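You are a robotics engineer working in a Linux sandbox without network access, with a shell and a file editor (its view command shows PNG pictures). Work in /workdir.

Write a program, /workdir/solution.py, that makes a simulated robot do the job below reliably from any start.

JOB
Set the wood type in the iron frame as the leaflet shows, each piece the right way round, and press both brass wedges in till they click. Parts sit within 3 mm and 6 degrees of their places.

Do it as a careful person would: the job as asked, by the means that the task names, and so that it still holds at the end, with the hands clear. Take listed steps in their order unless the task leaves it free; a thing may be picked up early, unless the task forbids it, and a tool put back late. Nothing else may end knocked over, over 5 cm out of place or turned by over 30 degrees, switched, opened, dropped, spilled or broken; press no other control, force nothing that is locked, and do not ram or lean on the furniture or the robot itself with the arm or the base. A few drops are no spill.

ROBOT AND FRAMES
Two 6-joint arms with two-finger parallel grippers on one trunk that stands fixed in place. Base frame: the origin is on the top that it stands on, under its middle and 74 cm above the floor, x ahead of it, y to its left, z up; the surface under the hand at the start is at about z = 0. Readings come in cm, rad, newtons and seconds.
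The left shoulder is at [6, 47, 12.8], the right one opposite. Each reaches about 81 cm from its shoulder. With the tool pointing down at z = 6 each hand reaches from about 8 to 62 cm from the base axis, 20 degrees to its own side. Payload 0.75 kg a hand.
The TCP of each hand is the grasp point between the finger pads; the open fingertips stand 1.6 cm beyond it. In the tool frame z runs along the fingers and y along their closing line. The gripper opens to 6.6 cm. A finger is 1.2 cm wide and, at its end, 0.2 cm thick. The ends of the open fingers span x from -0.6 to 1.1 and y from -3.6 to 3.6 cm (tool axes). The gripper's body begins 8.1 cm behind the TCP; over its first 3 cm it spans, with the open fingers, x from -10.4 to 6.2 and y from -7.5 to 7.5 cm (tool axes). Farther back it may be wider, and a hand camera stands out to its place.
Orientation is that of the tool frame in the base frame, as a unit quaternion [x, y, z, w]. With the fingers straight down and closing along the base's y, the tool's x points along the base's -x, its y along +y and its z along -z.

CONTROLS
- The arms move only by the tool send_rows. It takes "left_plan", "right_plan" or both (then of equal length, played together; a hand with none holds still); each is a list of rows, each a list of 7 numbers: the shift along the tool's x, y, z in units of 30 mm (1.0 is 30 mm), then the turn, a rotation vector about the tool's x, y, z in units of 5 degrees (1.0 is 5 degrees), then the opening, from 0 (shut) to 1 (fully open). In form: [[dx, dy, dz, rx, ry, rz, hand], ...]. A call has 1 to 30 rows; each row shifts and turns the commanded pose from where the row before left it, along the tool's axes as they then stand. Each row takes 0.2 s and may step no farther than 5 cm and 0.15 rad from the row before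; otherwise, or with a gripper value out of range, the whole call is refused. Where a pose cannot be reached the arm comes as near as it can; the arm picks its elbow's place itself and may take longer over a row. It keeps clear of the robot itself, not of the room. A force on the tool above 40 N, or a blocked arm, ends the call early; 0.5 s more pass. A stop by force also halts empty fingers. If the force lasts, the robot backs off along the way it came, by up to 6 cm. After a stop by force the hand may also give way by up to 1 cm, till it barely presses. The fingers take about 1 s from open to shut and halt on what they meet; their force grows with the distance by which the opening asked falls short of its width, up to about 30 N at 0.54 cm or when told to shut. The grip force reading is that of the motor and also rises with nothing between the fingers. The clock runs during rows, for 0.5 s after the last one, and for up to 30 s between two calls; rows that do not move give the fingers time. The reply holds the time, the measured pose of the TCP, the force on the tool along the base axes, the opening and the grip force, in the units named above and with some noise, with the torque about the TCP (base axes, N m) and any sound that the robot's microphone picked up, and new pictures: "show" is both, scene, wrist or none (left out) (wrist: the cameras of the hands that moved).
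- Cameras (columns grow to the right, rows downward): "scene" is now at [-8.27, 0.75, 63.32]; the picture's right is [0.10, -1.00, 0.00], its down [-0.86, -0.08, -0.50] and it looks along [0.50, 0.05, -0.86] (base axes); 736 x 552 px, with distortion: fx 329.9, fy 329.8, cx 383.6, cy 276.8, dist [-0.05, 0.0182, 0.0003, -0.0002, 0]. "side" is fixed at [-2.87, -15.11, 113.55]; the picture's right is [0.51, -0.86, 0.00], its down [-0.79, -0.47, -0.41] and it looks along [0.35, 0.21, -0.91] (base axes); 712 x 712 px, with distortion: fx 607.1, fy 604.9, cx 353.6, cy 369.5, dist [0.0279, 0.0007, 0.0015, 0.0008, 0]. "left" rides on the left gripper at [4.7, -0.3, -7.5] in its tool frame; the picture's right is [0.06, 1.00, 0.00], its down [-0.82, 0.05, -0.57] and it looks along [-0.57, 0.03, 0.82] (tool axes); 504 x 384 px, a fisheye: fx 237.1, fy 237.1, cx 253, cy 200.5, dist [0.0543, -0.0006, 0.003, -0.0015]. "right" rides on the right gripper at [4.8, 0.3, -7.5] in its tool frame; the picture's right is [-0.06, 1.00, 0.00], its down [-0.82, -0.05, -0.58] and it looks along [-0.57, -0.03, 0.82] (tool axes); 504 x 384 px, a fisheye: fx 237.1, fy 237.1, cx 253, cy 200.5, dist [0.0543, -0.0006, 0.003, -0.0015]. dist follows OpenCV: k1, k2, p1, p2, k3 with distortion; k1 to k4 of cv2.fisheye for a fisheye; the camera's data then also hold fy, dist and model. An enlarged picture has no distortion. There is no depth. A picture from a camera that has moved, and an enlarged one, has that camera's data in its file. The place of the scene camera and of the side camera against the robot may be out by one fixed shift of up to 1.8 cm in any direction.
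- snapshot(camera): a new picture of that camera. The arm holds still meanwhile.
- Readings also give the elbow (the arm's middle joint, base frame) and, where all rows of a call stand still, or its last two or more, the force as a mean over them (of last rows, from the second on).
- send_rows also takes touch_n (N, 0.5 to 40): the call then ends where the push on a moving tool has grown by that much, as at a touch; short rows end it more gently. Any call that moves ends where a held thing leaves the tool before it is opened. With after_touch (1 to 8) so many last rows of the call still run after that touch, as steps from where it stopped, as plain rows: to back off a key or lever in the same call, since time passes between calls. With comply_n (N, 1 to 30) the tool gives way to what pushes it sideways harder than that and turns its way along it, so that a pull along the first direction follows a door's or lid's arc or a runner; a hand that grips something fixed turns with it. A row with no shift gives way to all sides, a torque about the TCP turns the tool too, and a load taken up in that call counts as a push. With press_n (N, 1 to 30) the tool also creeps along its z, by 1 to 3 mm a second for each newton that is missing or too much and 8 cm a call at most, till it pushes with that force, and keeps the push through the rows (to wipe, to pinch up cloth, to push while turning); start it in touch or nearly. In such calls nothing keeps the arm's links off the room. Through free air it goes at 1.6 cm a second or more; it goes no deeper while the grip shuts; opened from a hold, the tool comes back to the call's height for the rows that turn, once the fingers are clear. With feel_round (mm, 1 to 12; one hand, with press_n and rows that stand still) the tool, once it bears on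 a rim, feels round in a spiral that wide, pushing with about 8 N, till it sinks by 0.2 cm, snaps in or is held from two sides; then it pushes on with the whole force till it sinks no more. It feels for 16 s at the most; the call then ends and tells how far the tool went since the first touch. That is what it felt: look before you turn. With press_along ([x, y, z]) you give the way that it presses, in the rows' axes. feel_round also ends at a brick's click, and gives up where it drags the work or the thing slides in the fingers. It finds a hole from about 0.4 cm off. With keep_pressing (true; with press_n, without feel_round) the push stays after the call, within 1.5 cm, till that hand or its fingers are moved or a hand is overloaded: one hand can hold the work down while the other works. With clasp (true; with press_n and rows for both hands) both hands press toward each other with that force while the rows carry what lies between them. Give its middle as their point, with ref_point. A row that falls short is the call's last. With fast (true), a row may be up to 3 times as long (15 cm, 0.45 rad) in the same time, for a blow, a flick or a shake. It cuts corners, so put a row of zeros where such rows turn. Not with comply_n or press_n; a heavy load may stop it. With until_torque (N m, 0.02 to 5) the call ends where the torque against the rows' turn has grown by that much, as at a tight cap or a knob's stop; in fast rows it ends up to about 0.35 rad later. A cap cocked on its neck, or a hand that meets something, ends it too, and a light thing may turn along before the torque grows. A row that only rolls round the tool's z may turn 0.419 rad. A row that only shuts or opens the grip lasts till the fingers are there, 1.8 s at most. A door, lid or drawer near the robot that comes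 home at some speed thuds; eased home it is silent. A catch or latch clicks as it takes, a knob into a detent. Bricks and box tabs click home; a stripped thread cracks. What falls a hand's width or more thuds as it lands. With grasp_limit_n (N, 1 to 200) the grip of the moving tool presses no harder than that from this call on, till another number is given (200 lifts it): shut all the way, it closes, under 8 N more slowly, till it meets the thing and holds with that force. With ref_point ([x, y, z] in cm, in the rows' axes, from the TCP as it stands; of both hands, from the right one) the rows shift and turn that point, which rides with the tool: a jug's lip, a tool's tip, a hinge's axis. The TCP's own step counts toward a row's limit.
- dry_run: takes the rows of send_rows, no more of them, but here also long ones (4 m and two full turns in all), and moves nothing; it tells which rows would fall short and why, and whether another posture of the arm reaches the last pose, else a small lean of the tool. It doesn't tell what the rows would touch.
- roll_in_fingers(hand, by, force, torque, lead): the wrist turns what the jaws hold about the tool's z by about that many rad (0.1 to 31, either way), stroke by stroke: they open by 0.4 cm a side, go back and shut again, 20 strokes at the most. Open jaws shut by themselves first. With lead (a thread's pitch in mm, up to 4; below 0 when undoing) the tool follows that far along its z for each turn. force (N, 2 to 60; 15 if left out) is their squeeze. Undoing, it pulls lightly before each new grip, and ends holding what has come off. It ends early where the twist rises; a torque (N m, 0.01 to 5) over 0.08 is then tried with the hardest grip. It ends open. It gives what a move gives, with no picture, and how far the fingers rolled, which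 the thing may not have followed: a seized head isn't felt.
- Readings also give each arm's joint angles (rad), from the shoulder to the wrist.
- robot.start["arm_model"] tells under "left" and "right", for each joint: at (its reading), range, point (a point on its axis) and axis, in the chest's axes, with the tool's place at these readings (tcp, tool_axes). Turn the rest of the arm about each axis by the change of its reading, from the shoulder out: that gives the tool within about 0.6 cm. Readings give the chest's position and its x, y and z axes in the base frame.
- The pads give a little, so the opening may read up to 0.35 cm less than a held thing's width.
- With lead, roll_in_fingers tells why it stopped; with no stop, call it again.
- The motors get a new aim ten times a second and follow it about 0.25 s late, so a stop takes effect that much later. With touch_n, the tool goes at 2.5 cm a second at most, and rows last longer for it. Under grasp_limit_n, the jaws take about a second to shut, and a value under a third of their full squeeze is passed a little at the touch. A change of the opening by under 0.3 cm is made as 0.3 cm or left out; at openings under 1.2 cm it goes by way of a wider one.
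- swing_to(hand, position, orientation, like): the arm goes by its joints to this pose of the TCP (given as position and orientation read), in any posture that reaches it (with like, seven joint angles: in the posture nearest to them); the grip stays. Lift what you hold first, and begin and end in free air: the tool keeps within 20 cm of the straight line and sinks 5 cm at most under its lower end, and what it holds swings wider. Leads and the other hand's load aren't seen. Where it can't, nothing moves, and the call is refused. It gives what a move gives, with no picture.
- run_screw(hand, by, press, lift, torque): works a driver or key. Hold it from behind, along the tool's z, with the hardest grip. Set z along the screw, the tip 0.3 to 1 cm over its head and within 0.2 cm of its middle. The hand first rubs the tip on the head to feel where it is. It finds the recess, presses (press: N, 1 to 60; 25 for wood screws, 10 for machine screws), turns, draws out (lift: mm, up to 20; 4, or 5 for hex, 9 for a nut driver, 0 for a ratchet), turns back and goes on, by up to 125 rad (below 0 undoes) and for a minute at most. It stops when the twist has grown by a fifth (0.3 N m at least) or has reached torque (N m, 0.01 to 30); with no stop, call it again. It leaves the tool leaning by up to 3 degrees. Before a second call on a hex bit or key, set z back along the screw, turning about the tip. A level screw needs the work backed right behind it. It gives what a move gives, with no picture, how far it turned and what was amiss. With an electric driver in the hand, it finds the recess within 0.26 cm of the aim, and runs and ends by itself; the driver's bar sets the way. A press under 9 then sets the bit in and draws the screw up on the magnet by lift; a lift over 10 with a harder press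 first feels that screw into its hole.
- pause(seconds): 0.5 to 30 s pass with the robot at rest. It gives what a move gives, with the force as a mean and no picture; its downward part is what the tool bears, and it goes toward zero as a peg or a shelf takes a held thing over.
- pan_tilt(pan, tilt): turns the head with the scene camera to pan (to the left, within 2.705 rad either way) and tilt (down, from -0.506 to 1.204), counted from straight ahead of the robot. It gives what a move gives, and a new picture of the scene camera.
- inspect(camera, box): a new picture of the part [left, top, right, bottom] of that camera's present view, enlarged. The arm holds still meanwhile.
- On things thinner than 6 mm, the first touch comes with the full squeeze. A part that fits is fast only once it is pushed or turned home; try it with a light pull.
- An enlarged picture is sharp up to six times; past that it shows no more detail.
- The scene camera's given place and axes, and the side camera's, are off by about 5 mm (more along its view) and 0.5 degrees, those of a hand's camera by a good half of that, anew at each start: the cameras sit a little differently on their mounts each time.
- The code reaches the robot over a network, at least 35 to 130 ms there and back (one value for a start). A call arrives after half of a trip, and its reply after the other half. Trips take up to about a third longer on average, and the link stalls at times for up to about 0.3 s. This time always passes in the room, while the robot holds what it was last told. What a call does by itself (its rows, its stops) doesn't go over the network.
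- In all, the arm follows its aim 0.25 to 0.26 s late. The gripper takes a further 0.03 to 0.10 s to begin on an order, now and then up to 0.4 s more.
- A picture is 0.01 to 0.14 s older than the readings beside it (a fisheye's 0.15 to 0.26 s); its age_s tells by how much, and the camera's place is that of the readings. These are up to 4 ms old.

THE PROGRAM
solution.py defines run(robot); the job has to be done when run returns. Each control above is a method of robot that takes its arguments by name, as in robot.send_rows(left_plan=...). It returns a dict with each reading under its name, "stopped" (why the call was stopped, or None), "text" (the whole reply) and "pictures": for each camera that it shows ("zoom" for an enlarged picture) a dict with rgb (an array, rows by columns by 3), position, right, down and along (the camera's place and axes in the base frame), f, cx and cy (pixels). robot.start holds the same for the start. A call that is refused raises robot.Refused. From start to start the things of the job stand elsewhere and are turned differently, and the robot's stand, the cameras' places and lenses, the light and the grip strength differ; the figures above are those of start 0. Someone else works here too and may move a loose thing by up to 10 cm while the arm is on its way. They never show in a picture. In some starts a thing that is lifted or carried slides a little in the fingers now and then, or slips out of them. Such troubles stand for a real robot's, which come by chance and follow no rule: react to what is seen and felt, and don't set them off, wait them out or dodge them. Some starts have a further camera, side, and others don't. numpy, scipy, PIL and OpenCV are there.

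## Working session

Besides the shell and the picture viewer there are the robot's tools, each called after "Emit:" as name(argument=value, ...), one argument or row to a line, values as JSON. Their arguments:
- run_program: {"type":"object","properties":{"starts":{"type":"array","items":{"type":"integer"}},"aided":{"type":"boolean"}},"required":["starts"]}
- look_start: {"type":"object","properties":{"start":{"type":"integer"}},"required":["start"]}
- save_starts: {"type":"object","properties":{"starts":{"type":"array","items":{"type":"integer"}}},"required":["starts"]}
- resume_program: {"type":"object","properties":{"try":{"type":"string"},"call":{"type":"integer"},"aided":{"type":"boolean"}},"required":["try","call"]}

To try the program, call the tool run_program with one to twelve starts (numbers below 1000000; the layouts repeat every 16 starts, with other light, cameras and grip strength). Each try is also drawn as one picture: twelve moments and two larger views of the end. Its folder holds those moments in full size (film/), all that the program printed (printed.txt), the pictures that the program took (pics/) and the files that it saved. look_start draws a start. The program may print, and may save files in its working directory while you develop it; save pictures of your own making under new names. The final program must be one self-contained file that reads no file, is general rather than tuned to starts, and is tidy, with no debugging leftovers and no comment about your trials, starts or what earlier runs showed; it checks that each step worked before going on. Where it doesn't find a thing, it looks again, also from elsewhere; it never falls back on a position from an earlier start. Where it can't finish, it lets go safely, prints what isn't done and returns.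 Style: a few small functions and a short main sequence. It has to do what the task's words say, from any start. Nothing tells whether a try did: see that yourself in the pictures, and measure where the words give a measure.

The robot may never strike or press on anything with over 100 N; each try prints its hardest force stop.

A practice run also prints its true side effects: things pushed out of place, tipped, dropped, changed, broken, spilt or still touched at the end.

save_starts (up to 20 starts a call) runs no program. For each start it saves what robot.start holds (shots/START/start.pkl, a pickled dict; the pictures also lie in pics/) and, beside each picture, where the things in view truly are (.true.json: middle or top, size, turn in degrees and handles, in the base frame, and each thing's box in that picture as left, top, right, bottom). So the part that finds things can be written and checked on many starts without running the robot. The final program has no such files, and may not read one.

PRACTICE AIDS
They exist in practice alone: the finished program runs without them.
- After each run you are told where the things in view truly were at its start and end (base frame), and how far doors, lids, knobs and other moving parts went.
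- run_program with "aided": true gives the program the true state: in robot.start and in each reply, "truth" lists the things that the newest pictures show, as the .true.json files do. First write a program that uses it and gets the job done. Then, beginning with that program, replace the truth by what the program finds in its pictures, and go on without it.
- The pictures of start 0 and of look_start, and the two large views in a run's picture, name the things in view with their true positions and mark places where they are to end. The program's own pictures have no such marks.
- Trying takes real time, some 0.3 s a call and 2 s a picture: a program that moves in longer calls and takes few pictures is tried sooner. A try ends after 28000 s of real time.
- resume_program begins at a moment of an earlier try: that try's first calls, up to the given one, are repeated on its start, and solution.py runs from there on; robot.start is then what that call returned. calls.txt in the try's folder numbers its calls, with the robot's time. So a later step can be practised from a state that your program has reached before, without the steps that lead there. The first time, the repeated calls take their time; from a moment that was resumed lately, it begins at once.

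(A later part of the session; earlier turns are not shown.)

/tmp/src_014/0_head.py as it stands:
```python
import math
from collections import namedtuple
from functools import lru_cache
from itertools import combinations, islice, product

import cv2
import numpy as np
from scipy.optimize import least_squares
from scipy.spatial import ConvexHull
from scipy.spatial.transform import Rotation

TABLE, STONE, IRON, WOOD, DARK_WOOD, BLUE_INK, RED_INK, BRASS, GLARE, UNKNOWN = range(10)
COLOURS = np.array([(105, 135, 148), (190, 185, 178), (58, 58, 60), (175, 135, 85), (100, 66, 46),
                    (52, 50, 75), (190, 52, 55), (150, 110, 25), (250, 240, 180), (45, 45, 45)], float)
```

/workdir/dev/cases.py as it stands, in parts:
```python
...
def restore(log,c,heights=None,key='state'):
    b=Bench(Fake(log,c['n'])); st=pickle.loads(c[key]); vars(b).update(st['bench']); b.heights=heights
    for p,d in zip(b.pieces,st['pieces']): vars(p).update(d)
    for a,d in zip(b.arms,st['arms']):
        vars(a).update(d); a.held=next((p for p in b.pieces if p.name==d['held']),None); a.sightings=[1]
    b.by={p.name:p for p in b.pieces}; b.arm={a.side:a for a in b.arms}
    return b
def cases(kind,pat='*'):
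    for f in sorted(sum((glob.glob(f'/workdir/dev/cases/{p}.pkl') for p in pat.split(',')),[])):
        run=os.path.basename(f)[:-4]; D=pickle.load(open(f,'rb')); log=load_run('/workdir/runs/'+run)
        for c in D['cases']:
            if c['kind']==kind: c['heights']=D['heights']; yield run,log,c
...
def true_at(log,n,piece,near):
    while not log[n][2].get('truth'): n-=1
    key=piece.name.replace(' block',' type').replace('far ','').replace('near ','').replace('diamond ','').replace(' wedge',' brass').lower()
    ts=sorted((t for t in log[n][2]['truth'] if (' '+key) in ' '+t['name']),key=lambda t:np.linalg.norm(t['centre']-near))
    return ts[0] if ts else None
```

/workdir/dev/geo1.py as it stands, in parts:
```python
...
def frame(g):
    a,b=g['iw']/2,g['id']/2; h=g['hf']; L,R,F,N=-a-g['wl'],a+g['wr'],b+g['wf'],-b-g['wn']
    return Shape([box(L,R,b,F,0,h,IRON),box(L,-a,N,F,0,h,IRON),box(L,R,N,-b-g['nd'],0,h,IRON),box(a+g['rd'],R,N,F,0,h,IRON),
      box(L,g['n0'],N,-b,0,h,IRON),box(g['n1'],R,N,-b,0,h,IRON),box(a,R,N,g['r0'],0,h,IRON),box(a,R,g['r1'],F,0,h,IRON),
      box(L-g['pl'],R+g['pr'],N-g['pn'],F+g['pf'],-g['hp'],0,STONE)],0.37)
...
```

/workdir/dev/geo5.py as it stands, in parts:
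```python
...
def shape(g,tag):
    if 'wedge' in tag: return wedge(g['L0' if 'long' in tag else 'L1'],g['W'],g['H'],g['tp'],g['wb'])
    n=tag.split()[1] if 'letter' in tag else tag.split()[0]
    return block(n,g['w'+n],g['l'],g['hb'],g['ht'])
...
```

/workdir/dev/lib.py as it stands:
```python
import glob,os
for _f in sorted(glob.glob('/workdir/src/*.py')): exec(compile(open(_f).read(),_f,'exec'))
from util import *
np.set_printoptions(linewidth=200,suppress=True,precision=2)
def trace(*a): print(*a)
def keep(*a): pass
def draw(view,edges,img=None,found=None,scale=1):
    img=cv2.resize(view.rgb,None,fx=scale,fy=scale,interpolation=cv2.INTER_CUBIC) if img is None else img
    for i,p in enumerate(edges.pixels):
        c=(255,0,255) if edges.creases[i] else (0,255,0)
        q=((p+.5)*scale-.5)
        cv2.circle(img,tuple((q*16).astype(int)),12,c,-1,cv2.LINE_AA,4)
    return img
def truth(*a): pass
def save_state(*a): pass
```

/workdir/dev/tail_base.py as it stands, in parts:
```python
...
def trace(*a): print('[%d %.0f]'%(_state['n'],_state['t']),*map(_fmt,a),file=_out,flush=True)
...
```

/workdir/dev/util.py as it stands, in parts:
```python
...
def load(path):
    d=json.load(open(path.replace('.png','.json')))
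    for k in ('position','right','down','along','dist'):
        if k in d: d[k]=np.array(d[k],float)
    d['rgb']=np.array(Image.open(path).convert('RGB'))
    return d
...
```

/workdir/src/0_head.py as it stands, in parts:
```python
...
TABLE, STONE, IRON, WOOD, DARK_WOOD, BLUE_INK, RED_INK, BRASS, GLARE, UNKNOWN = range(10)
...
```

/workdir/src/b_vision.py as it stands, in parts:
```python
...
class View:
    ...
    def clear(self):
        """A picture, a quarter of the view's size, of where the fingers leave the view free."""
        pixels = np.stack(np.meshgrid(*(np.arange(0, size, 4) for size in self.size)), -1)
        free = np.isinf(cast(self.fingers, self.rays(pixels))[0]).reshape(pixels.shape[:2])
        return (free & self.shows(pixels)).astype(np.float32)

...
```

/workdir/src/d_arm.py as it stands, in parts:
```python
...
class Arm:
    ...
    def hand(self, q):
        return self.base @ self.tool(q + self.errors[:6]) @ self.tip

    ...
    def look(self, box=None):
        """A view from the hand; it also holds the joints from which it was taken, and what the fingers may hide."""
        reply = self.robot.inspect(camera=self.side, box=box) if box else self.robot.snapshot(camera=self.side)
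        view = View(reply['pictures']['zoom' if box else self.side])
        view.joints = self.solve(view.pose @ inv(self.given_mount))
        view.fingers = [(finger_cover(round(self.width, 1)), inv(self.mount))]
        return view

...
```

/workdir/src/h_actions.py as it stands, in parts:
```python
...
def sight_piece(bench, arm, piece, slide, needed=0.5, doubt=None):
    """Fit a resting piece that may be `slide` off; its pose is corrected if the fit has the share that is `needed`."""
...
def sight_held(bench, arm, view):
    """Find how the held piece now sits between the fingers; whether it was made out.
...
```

```bash
cd /workdir/dev && export OMP_NUM_THREADS=1 && python - <<'E'
import pickle,numpy as np
log=pickle.load(open('/workdir/runs/020_start28/log.pkl','rb'))
for n in range(420,433):
    name,kw,r=log[n]
    if name=='send_rows': print(n,len(kw.get('left_plan',[])),r.get('left_position'),r.get('left_joint angles'),r.get('left_force'),np.round(np.sum(kw['left_plan'],0)[:3]*3,2))
import re,glob
for f in sorted(glob.glob('/workdir/runs/020*/trace.txt')):
    for side in ('left','right'):
        M=[];prev=None
        for l in open(f):
            if ' settle '+side in l:
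                a=re.findall(r'\[([^\]]*)\]',l); M.append(np.r_[np.array(a[1].split(),float),np.array(a[2].split(),float)])
        M=np.abs(M); print(f.split('/')[-2],side,len(M),np.percentile(M,90,axis=0).round(1),'max',M[:,:3].max(0))
E
```

```text
421 8 [29.73, -9.09, 8.76] [1.121, 0.695, 0.0, 1.045, 0.18, 1.023, -0.538] [6.7, -13.7, -0.5] [ 0.57 -0.33  0.35]
422 2 [30.26, -8.77, 8.97] [1.107, 0.684, 0.0, 1.058, 0.194, 1.014, -0.545] [6.4, -12.0, -1.0] [ 0.18  0.72 -0.33]
423 2 [29.66, -8.87, 8.4] [1.115, 0.688, 0.0, 1.068, 0.197, 1.007, -0.539] [-0.3, 1.4, 2.4] [ 1.03 -0.73  2.31]
424 2 [29.65, -8.87, 8.22] [1.115, 0.691, 0.0, 1.068, 0.197, 1.007, -0.539] [-3.2, 6.3, 1.3] [-0.01 -0.01 -0.  ]
425 2 [29.65, -8.87, 8.21] [1.115, 0.691, 0.0, 1.068, 0.197, 1.007, -0.539] [-3.5, 6.2, 0.3] [-0.01 -0.01 -0.  ]
427 2 [29.7, -9.12, 9.03] [1.115, 0.679, 0.0, 1.072, 0.204, 0.991, -0.552] [6.4, -13.2, -0.1] [-1.15  0.08 -2.09]
428 2 [29.65, -9.12, 8.47] [1.115, 0.686, 0.0, 1.075, 0.208, 0.986, -0.555] [0.1, -1.5, 1.9] [ 1.25 -0.15  2.11]
429 2 [29.49, -8.73, 8.16] [1.115, 0.688, 0.0, 1.079, 0.208, 1.005, -0.555] [-0.6, -1.5, 1.9] [ 0.46 -0.29 -0.01]
430 2 [29.46, -8.69, 7.98] [1.115, 0.689, 0.0, 1.079, 0.208, 1.007, -0.553] [-2.9, 6.4, 0.4] [-0.3   0.16 -0.  ]
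431 2 [29.72, -9.05, 8.87] [1.114, 0.677, 0.0, 1.08, 0.208, 0.984, -0.555] [5.9, -13.7, -0.2] [-1.26  0.2  -2.06]
432 3 [29.73, -9.04, 8.9] [1.114, 0.677, 0.0, 1.08, 0.208, 0.984, -0.555] [6.2, -12.4, -0.8] [0. 0. 0.]
020_start18 left 75 [0.2 0.2 0.4 0.7 3.7 8.7 5.9 7.6 7.2] max [0.28 0.3  0.73]
020_start18 right 73 [0.1 0.1 0.2 0.  4.6 5.6 7.4 6.4 4.8] max [0.2  0.25 0.48]
020_start19 left 69 [0.1 0.1 0.3 0.4 4.3 5.7 4.5 6.3 6.5] max [0.24 0.43 0.61]
020_start19 right 40 [0.2 0.2 0.3 3.5 4.  8.3 4.5 6.7 4.1] max [0.43 0.23 0.59]
020_start20 left 105 [ 0.1  0.1  0.2  1.   4.6  5.7  8.   6.9 11.6] max [0.28 0.3  0.44]
020_start20 right 58 [0.1 0.2 0.3 2.  5.3 5.2 4.8 8.  6.6] max [0.23 0.25 0.54]
020_start21 left 84 [0.1 0.1 0.3 0.  5.9 6.5 5.2 7.7 5. ] max [0.26 0.23 0.81]
020_start21 right 86 [0.2 0.2 0.3 2.4 4.1 5.8 6.7 6.5 6.9] max [0.33 0.37 0.35]
020_start22 left 85 [0.2 0.2 0.3 2.7 8.  8.8 4.7 7.5 5.9] max [0.41 0.32 0.53]
020_start22 right 90 [0.2 0.1 0.3 1.3 6.6 7.7 6.8 8.8 5.3] max [0.34 0.33 0.64]
020_start23 left 99 [0.2 0.2 0.3 1.1 5.  8.9 3.4 8.3 4.1] max [0.31 0.29 0.55]
020_start23 right 90 [ 0.3  0.4  0.3  0.5 13.8 30.5  8.5 15.3 10.8] max [0.43 0.66 0.75]
020_start24 left 77 [0.2 0.1 0.3 0.7 5.7 8.1 5.6 7.4 4.8] max [0.28 0.3  0.59]
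020_start24 right 74 [0.2 0.2 0.3 0.7 5.3 6.3 5.8 6.6 6.1] max [0.32 0.31 0.78]
020_start25 left 47 [0.2 0.2 0.4 1.  5.7 9.8 5.8 9.4 7.3] max [0.24 0.31 0.71]
020_start25 right 128 [0.2 0.2 0.2 0.9 4.4 5.6 7.3 6.4 9.6] max [0.29 0.34 0.4 ]
020_start26 left 80 [0.1 0.1 0.2 0.8 4.4 5.9 3.9 7.7 5.7] max [0.21 0.25 0.5 ]
020_start26 right 54 [0.1 0.1 0.3 0.  4.1 6.6 5.  7.4 5.2] max [0.3  0.31 0.51]
020_start27 left 110 [0.1 0.2 0.3 0.  4.6 8.1 6.4 7.8 7.5] max [0.33 0.33 0.71]
020_start27 right 56 [0.1 0.2 0.3 1.7 4.3 7.  5.1 8.5 7.8] max [0.21 0.3  0.55]
020_start28 left 83 [ 0.2  0.2  0.3  5.3  8.3  8.2  5.2 10.6  8.9] max [0.7  0.33 0.7 ]
020_start28 right 113 [0.1 0.2 0.3 1.  4.9 6.  7.  7.2 7.6] max [0.29 0.35 0.58]
020_start30 left 65 [0.1 0.2 0.3 0.9 5.7 6.2 6.6 7.1 7.3] max [0.34 0.3  0.44]
020_start30 right 109 [0.1 0.2 0.2 3.7 4.4 7.2 6.9 7.6 6.4] max [0.28 0.3  0.38]
```

```bash
cd /workdir/dev && export OMP_NUM_THREADS=1 && cat > t_brass.py <<'E'
from cases import *
last={}
def tr(*a):
    if a[0] in('piece','held'): last['share']=a[2]
    if 'merits' in a[0]: last['m']=a[2:]
lib.trace=tr
E0=lib.Edges
def variant(k):
    class E(E0):
        def __init__(s,view,shape,T,others=(),gap=1.0,creases=False):
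            super().__init__(view,shape,T,others,gap,creases); s.brass=shape.solids[0].material==BRASS
        def slopes(s,reach,pixels=None):
            a=super().slopes(reach,pixels)
            if not(k and s.brass): return a
            st=s.steps; s.steps=np.ones_like(st)/3**.5; b=np.abs(super().slopes(reach,pixels)); s.steps=st
            return np.maximum(a,k*b)
    return E
out={k:[] for k in (0,0.3,0.6)}
for kind in ('sight_piece','sight_held'):
  for run,log,c in cases(kind,'016*,017*,020*'):
    for k in out:
        lib.Edges=variant(k); b=restore(log,c); arm=b.arm[c['arm']]; last.clear()
        if kind=='sight_piece':
            p=b.by[c['piece']]
            if p.kind!='wedge': break
            sight_piece(b,arm,p,c['slide'],**dict(c['kw'],needed=0.2)); T=p.pose; n=c['n']; tag=c['caller']+str(c['slide'])
        else:
            p=arm.held
            if p.kind!='wedge': break
            n=c['n']
            while log[n][0]!='snapshot': n-=1
            b.robot.n=n-1; view=arm.look(); sight_held(b,arm,view); T=arm.hand(view.joints)@arm.hold; tag='held'
        t=true_at(log,n,p,T[:3,3]); 
        # offset of the believed frame from the true one, which stands at round numbers
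        F=b.frame[:2,3]; tf=np.array([round((F[0]-0.3)/5)*5+0.3,round(F[1]/5)*5])
        out[k].append((tag,run,n,last['share'],T[:3,3]-np.r_[F-tf,0]-t['centre'] if t else np.full(3,np.nan),last.get('m')))
pickle.dump(out,open('/tmp/brass.pkl','wb'))
for tag in ('pick2.5','pick0.8','insert1.2','held'):
    for k,o in out.items():
        xs=[x for x in o if x[0]==tag and x[3]>0.1]; s=np.array([x[3] for x in xs]); e=np.array([x[4] for x in xs]); e0=np.array([x[4] for x,y in zip(out[0],o) if y[0]==tag and y[3]>0.1])
        d=np.linalg.norm(e[:,:2],axis=1)
        print(tag,k,len(xs),'share',np.percentile(s,[0,5,25,50]),'err',np.nanpercentile(d,[50,90,100]),'z',np.nanpercentile(e[:,2],[0,10,50,90,100]),'change',np.nanpercentile(np.linalg.norm(e-e0,axis=1),[50,90,100]), 'margin',np.percentile([x[5][0]-max(x[5][1:]) for x in xs],[0,10,50]) if tag=='pick2.5' else '')
E
python t_brass.py
```

```text
Traceback (most recent call last):
  File "/workdir/dev/t_brass.py", line 20, in <module>
    for run,log,c in cases(kind,'016*,017*,020*'):
                     ~~~~~^^^^^^^^^^^^^^^^^^^^^^^
  File "/workdir/dev/cases.py", line 22, in cases
    run=os.path.basename(f)[:-4]; D=pickle.load(open(f,'rb')); log=load_run('/workdir/runs/'+run)
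                                    ~~~~~~~~~~~^^^^^^^^^^^^^^
EOFError: Ran out of input
```

```bash
cd /workdir && wc -l src/*.py && ls dev dev/cases runs | head -150
```

```text
   14 src/0_head.py
  117 src/a_geometry.py
  176 src/b_vision.py
  138 src/c_things.py
  206 src/d_arm.py
  186 src/e_finding.py
  206 src/f_bench.py
  204 src/g_planning.py
  509 src/h_actions.py
 1756 total
dev:
arm1.pkl
arm1.py
arm2.pkl
arm2.py
build.py
bundle.py
cases
cases.py
col.pkl
col.py
data.py
ed.py
ev_held.py
ev_sight.py
fing1.py
fing2.py
geo1.py
geo2.pkl
geo2.py
geo3.py
geo4.py
geo5.py
joints.py
judge.py
lay.py
lib.py
overlay.py
probe_base.py
replay.py
show.py
slips.py
t_brass.py
t_check.py
t_ends.py
t_find.py
t_held.py
t_lean.py
t_plan.py
t_search.py
t_self.py
t_sight.py
t_slip.py
t_survey.py
t_tmp.py
t_wedge.py
t_wedge2.py
t_wedge3.py
tail_base.py
tail_p1.py
tail_p2.py
tail_p3.py
util.py

dev/cases:
016_start5.pkl
016_start6.pkl
016_start7.pkl
016_start8.pkl
017_start10.pkl
017_start11.pkl
017_start12.pkl
017_start13.pkl
017_start14.pkl
017_start15.pkl
017_start17.pkl
017_start9.pkl
018_start10.pkl
018_start14.pkl
018_start9.pkl
019_start10.pkl
019_start14.pkl
019_start9.pkl
020_start18.pkl

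runs:
002_start0
003_start0
004_start0
005_start0
005_start16
006_start0
007_start1
007_start2
007_start3
007_start4
007_start5
007_start6
007_start7
007_start8
008_start10
008_start11
008_start12
008_start13
008_start14
008_start15
008_start9
009_start0
010_start0
011_start0
012_start0
013_start0
014_start0
014_start1
015_start0
015_start2
015_start3
015_start4
016_start5
016_start6
016_start7
016_start8
017_start10
017_start11
017_start12
017_start13
017_start14
017_start15
017_start17
017_start9
018_start10
018_start14
018_start9
019_start10
019_start14
019_start9
020_start18
020_start19
020_start20
020_start21
020_start22
020_start23
020_start24
020_start25
020_start26
020_start27
020_start28
020_start30
```

```bash
cd /workdir && cat src/0_head.py src/a_geometry.py src/b_vision.py
```

```text
import math
from collections import Counter, namedtuple
from functools import cached_property, lru_cache, partial
from itertools import combinations, islice, product

import cv2
import numpy as np
from scipy.optimize import least_squares
from scipy.spatial import ConvexHull
from scipy.spatial.transform import Rotation

TABLE, STONE, IRON, WOOD, DARK_WOOD, BLUE_INK, RED_INK, BRASS, GLARE, UNKNOWN = range(10)
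COLOURS = np.array([(105, 135, 148), (190, 185, 178), (58, 58, 60), (175, 135, 85), (100, 66, 46),
                    (52, 50, 75), (190, 52, 55), (150, 110, 25), (250, 240, 180), (45, 45, 45)], float)
# ---------------------------------------------------------------- poses and solids

def rot(axis, angle):
    c, s = math.cos(angle), math.sin(angle)
    if axis == 'x':
        return np.array([[1, 0, 0], [0, c, -s], [0, s, c]])
    if axis == 'y':
        return np.array([[c, 0, s], [0, 1, 0], [-s, 0, c]])
    return np.array([[c, -s, 0], [s, c, 0], [0, 0, 1]])


def pose(position=(0, 0, 0), turn=np.eye(3)):
    T = np.eye(4)
    T[:3, :3], T[:3, 3] = turn, position
    return T


def flat(x, y, z, yaw=0.0):
    return pose((x, y, z), rot('z', yaw))


def raised(T, height):
    return pose((0, 0, height)) @ T


def inv(T):
    return pose(-T[:3, :3].T @ T[:3, 3], T[:3, :3].T)


def apply(T, points):
    return np.asarray(points, float) @ T[:3, :3].T + T[:3, 3]


def twist(v):
    """The pose of a shift (cm) and a rotation vector (rad), or those of many."""
    T = np.tile(np.eye(4), (*v.shape[:-1], 1, 1))
    T[..., :3, 3], T[..., :3, :3] = v[..., :3], Rotation.from_rotvec(v[..., 3:]).as_matrix()
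    return T


def untwist(T):
    return np.r_[T[:3, 3], Rotation.from_matrix(T[:3, :3]).as_rotvec()]


def yaw_of(T):
    return np.arctan2(T[1, 0], T[0, 0])


def wrap(angle, period=2 * np.pi):
    return (angle + period / 2) % period - period / 2


def unit(v):
    return v / np.maximum(np.linalg.norm(v, axis=-1, keepdims=True), 1e-9)


class Solid:
    """A convex solid of one material: its corners, face planes and edges."""

    def __init__(self, corners, material):
        self.corners, self.material = np.array(corners, float), material
        planes = np.unique(ConvexHull(self.corners).equations.round(6), axis=0)
        self.normals, self.offsets = planes[:, :3], planes[:, 3]
        on = np.abs(self.corners @ self.normals.T + self.offsets) < 1e-4
        self.edges = [(self.corners[i], self.corners[j]) for i, j in combinations(range(len(on)), 2)
                      if (on[i] & on[j]).sum() >= 2]

    def hit(self, origin, rays):
        """How far each ray goes till it enters (inf if it misses), and through which face."""
        speed = rays @ self.normals.T
        t = -(self.normals @ origin + self.offsets) / np.where(np.abs(speed) < 1e-12, 1e-12, speed)
        entries = np.where(speed < 0, t, -np.inf)
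        enter, leave = entries.max(1), np.where(speed >= 0, t, np.inf).min(1)
        return np.where((enter < leave) & (enter > 0), enter, np.inf), entries.argmax(1)


def prism(outline, z0, z1, material):
    return Solid([(x, y, z) for z in (z0, z1) for x, y in outline], material)


def oblong(x0, x1, y0, y1):
    return [(x0, y0), (x1, y0), (x1, y1), (x0, y1)]


def box(x0, x1, y0, y1, z0, z1, material):
    return prism(oblong(x0, x1, y0, y1), z0, z1, material)


class Shape:
    """A rigid thing made of convex solids, with points spread along their edges."""

    def __init__(self, solids, spacing=0.25):
        self.solids = solids
        self.corners = np.vstack([s.corners for s in solids])
        points, tangents = [], []
        for a, b in (edge for s in solids for edge in s.edges):
            n = int(round(np.linalg.norm(b - a) / spacing))
            points += [a + (b - a) * (i + 0.5) / n for i in range(n)]
            tangents += [unit(b - a)] * n
        self.points, self.tangents = np.array(points), np.array(tangents)
        self.middle = (self.corners.min(0) + self.corners.max(0)) / 2
        self.radius = np.linalg.norm(self.corners - self.middle, axis=1).max()


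def cast(bodies, rays):
    """For unit rays from the origin: depth, material and face normal of the first (shape, pose) hit."""
    depth, material, normal = np.full(len(rays), np.inf), np.full(len(rays), TABLE), np.zeros((len(rays), 3))
    for shape, T in bodies:
        middle = apply(T, shape.middle)
        near = np.flatnonzero(middle @ middle - (rays @ middle) ** 2 <= shape.radius ** 2)
        origin, local = inv(T)[:3, 3], rays[near] @ T[:3, :3]
        for solid in shape.solids if len(near) else ():
            t, face = solid.hit(origin, local)
            first = t < depth[near]
            k = near[first]
            depth[k], material[k], normal[k] = t[first], solid.material, solid.normals[face[first]] @ T[:3, :3].T
    return depth, material, normal
# ---------------------------------------------------------------- pictures and edge fits

FISHEYE_RIM = 1.15


def tone(rgb):
    """Colours on a scale on which a colour cast or a shadow only adds a constant."""
    return np.log(np.asarray(rgb, np.float32) + 12)


class View:
    """A picture with its lens; `pose` is the camera's place as the robot reports it."""

    def __init__(self, picture):
        self.rgb = picture['rgb']
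        self.tones = cv2.GaussianBlur(tone(self.rgb), (0, 0), 0.7)
        axes = np.column_stack([picture['right'], picture['down'], picture['along']])
        self.pose = pose(picture['position'], Rotation.from_matrix(axes).as_matrix())
        self.focal = np.array([picture['f'], picture.get('fy', picture['f'])])
        self.centre = np.array([picture['cx'], picture['cy']])
        self.fisheye = picture.get('model') == 'fisheye'
        self.dist = np.array(picture.get('dist', np.zeros(5)), float)
        self.size, self.fingers = np.array(self.rgb.shape[1::-1]), []

    def project(self, points):
        """Pixels of points given in the camera's axes."""
        xy, z, k = points[..., :2], points[..., 2:], self.dist
        if self.fisheye:
            a = np.minimum(np.arctan2(np.linalg.norm(xy, axis=-1, keepdims=True), z), 1.7)
            xy = unit(xy) * a * np.polyval([k[3], k[2], k[1], k[0], 1], a * a)
        else:
            xy = xy / np.maximum(z, 1e-3)
            r2 = (xy * xy).sum(-1, keepdims=True)
            p = np.array([k[3], k[2]])
            xy = xy * (np.polyval([k[4], k[1], k[0], 1], np.minimum(r2, 4)) + 2 * (xy @ p)[..., None]) + r2 * p
        return xy * self.focal + self.centre

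    def rays(self, pixels):
        """Unit rays, in the camera's axes, through pixels."""
        K = np.array([[self.focal[0], 0, self.centre[0]], [0, self.focal[1], self.centre[1]], [0, 0, 1]])
        undistort = cv2.fisheye.undistortPoints if self.fisheye else cv2.undistortPoints
        xy = undistort(np.array(pixels, float).reshape(-1, 1, 2), K, self.dist).reshape(-1, 2)
        return unit(np.c_[xy, np.ones(len(xy))])

    def shows(self, pixels, margin=3):
        inside = ((pixels > margin) & (pixels < self.size - 1 - margin)).all(-1)
        if self.fisheye:
            inside &= np.linalg.norm((pixels - self.centre) / self.focal, axis=-1) < FISHEYE_RIM
        return inside

    @cached_property
    def clear(self):
        """A picture, a quarter of the view's size, of where the fingers leave the view free."""
        pixels = np.stack(np.meshgrid(*(np.arange(0, size, 4) for size in self.size)), -1)
        free = np.isinf(cast(self.fingers, self.rays(pixels))[0]).reshape(pixels.shape[:2])
        return (free & self.shows(pixels)).astype(np.float32)

    def box_round(self, points, smallest):
        """A part of the picture, of its own proportions, that holds points given in the camera's axes."""
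        pixels = self.project(points)
        half = self.size * np.clip((np.ptp(pixels, axis=0) / self.size).max(), smallest, 1) / 2
        middle = np.clip((pixels.min(0) + pixels.max(0)) / 2, half, self.size - half)
        return [int(edge) for edge in np.r_[middle - half, middle + half]]

    def sample(self, pixels, image=None):
        """The tones at a 2-d array of pixels."""
        pixels = np.clip(pixels, -1e4, 1e4).astype(np.float32)
        return cv2.remap(self.tones if image is None else image, pixels[..., 0], pixels[..., 1],
                         cv2.INTER_LINEAR, borderMode=cv2.BORDER_REPLICATE)


class Edges:
    """The edge points of a shape at pose T (camera axes) that a view should show, with the colour step at each."""

    def __init__(self, view, shape, T, others=(), gap=1.0, creases=False):
        bodies = [(shape, T), *others]
        points = apply(T, shape.points)
        pixels = view.project(points)
        along = view.project(points + 0.01 * shape.tangents @ T[:3, :3].T) - pixels
        keep = np.flatnonzero(view.shows(pixels) & (points[:, 2] > 0.5))
        distance = np.linalg.norm(points[keep], axis=1)
        keep = keep[cast(bodies, unit(points[keep]))[0] > distance - 0.02]
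        rays = unit(points[keep])
        across = unit(np.cross(rays, shape.tangents[keep] @ T[:3, :3].T)) * gap / view.focal[0]
        normals = unit(along[keep] @ np.array([[0, 1], [-1, 0]]))
        normals *= np.sign(((view.project(rays + across) - pixels[keep]) * normals).sum(1))[:, None]
        (depth0, before, face0), (depth1, after, face1) = (cast(bodies, unit(rays + k * across)) for k in (-1, 1))
        crease = (before == after) & ((face0 * face1).sum(1) < 0.97) & (before != TABLE) & creases
        good = ((before != after) | crease) & (before != UNKNOWN) & (after != UNKNOWN)
        step = tone(COLOURS)[after] - tone(COLOURS)[before]
        step = np.where(crease[:, None], 1.0, step - 0.5 * step.mean(1, keepdims=True))
        self.view, self.points, self.pixels = view, shape.points[keep[good]], pixels[keep[good]]
        self.normals, self.steps, self.creases = normals[good], unit(step[good]), crease[good]
        self.outward = (np.where(depth0 < depth1, 1.0, -1.0) * ~crease)[good]

    def slopes(self, reach, pixels=None):
        """The slope of the expected colour step at each whole pixel along each point's normal."""
        pixels = self.pixels if pixels is None else pixels
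        line = pixels[:, None] + np.arange(-reach - 1, reach + 2)[:, None] * self.normals[:, None]
        side = (self.normals @ np.array([[0, 1], [-1, 0]]))[:, None]
        tones = sum(self.view.sample(line + k * side) for k in (-1.2, 0, 1.2)) / 3
        slope = np.einsum('nkc,nc->nk', tones[:, 2:] - tones[:, :-2], self.steps) / 2
        return np.where(self.creases[:, None], np.abs(slope), slope)

    def find(self, reach):
        """The offset of the likeliest edge within reach of each point, and how much to trust it."""
        slope = self.slopes(reach + 4)
        soft = np.maximum(slope[:, :-6] + slope[:, 6:], 0) / 2  # a shadow's edge slopes as much beside its middle
        slope = slope[:, 3:-3]
        left, mid, right = slope[:, :-2], slope[:, 1:-1], slope[:, 2:]
        offsets = np.arange(-reach, reach + 1)
        merit = np.where((mid >= left) & (mid > right), mid - soft[:, 1:-1], 0) / (1 + (offsets / reach) ** 2)
        n, k = np.arange(len(merit)), merit.argmax(1)
        bend = np.minimum(left[n, k] - 2 * mid[n, k] + right[n, k], -1e-9)
        fraction = np.clip(0.5 * (left[n, k] - right[n, k]) / bend, -0.5, 0.5)
        return offsets[k] + fraction, np.clip((merit[n, k] - 0.012) / 0.04, 0, 1)

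    def scores(self, poses, blur):
        """For each pose of the shape, how well the blurred picture slopes across its edges where nothing hides them."""
        if not len(self.points):
            return np.zeros(len(poses))
        image = cv2.GaussianBlur(self.view.tones, (0, 0), blur)
        pick = slice(None, None, 1 + len(self.points) // 200)
        pixels = self.view.project(np.einsum('kij,nj->kni', poses[:, :3, :3], self.points[pick]) + poses[:, None, :3, 3])
        half = self.normals[pick] * blur
        step = self.view.sample(pixels + half, image) - self.view.sample(pixels - half, image)
        step = np.clip(np.einsum('knc,nc->kn', step, self.steps[pick]), -0.1, 0.35)
        return (step * self.view.sample(pixels / 4, self.view.clear)).mean(1)


class Fit:
    """A shape's pose in the camera's axes, refined from T on its edges.

    `spread` is how far the pose may be off T (cm and rad, in the shape's axes); `share` is the part of the
    edge points that were found where the pose puts them, `ends` the same for the shape's two ends along x,
    and `merit` counts the creases as well.
    Shadows and glare make a thing look a little larger or smaller, so that is a seventh unknown."""

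    def __init__(self, view, shape, T, spread, others=(), reaches=(10, 6, 4, 2, 2)):
        prior, start = np.diag(1 / np.r_[spread, 0.7] ** 2), T
        self.share, self.count, self.ends, self.merit, self.information = 0.0, 0, 0.0, 0.0, np.zeros((6, 6))
        for reach in reaches:
            edges = Edges(view, shape, T, others, creases=reach <= 4)
            if len(edges.points) < 12:
                self.share, self.count, self.merit = 0.0, 0, 0.0
                break
            offsets, trust = edges.find(reach)
            trust = trust * np.where(edges.creases, 0.4, 1.0)
            J = np.column_stack([((view.project(apply(T @ twist(d), edges.points)) - edges.pixels)
                                  * edges.normals).sum(1) for d in np.eye(6) * 1e-4]) / 1e-4
            J, so_far, step = np.c_[J, edges.outward], np.r_[untwist(inv(start) @ T), 0], np.zeros(7)
            for scale in np.geomspace(reach, max(0.7, reach / 5), 8):
                weights = trust / (1 + ((J @ step - offsets) / scale) ** 2) ** 2
                weights *= 100 / max(100, weights.sum())
                information = J.T @ (J * weights[:, None])
                step = np.linalg.solve(information + prior, J.T @ (weights * offsets) - prior @ so_far)
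            T, self.information = T @ twist(step[:6]), information[:6, :6]
            found = (np.abs(J @ step - offsets) < 1.0) & (trust > 0.2)
            self.count = int(found[~edges.creases].sum())
            self.share, self.merit = self.count / max(1, (~edges.creases).sum()), found.sum() / (len(found) + 30)
            at_ends = (np.abs(edges.points[:, 0]) > shape.corners[:, 0].max() - 0.01) & ~edges.creases
            self.ends = found[at_ends].mean() if at_ends.sum() > 4 else 1.0
        self.pose = T


def search(view, shape, T, angle, spread, others=(), tries=4):
    """Fit a shape when the camera may point up to `angle` (rad) off, by drawing poses ever closer round the best."""
    edges, random, fits = Edges(view, shape, T, others), np.random.default_rng(0), []
    while len(fits) < tries and not (fits and fits[-1].share > 0.85):
        mean, scatter = np.zeros(6), np.diag([8 * angle] * 3 + [angle / 2] * 3) ** 2
        for blur in np.geomspace(max(2.0, angle * view.focal[0] / (4 + 2 * len(fits))), 1.5, 7):
            steps = random.multivariate_normal(mean, scatter, 700)
            best = steps[np.argsort(-edges.scores(twist(steps) @ T, blur))[:35]]
            mean, scatter = best.mean(0), 1.4 * np.cov(best.T)
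        fits.append(Fit(view, shape, twist(best[0]) @ T, spread, others, reaches=(10, 6, 4, 2, 2)))
    return max(fits, key=lambda fit: fit.share * min(fit.count, 100))
```

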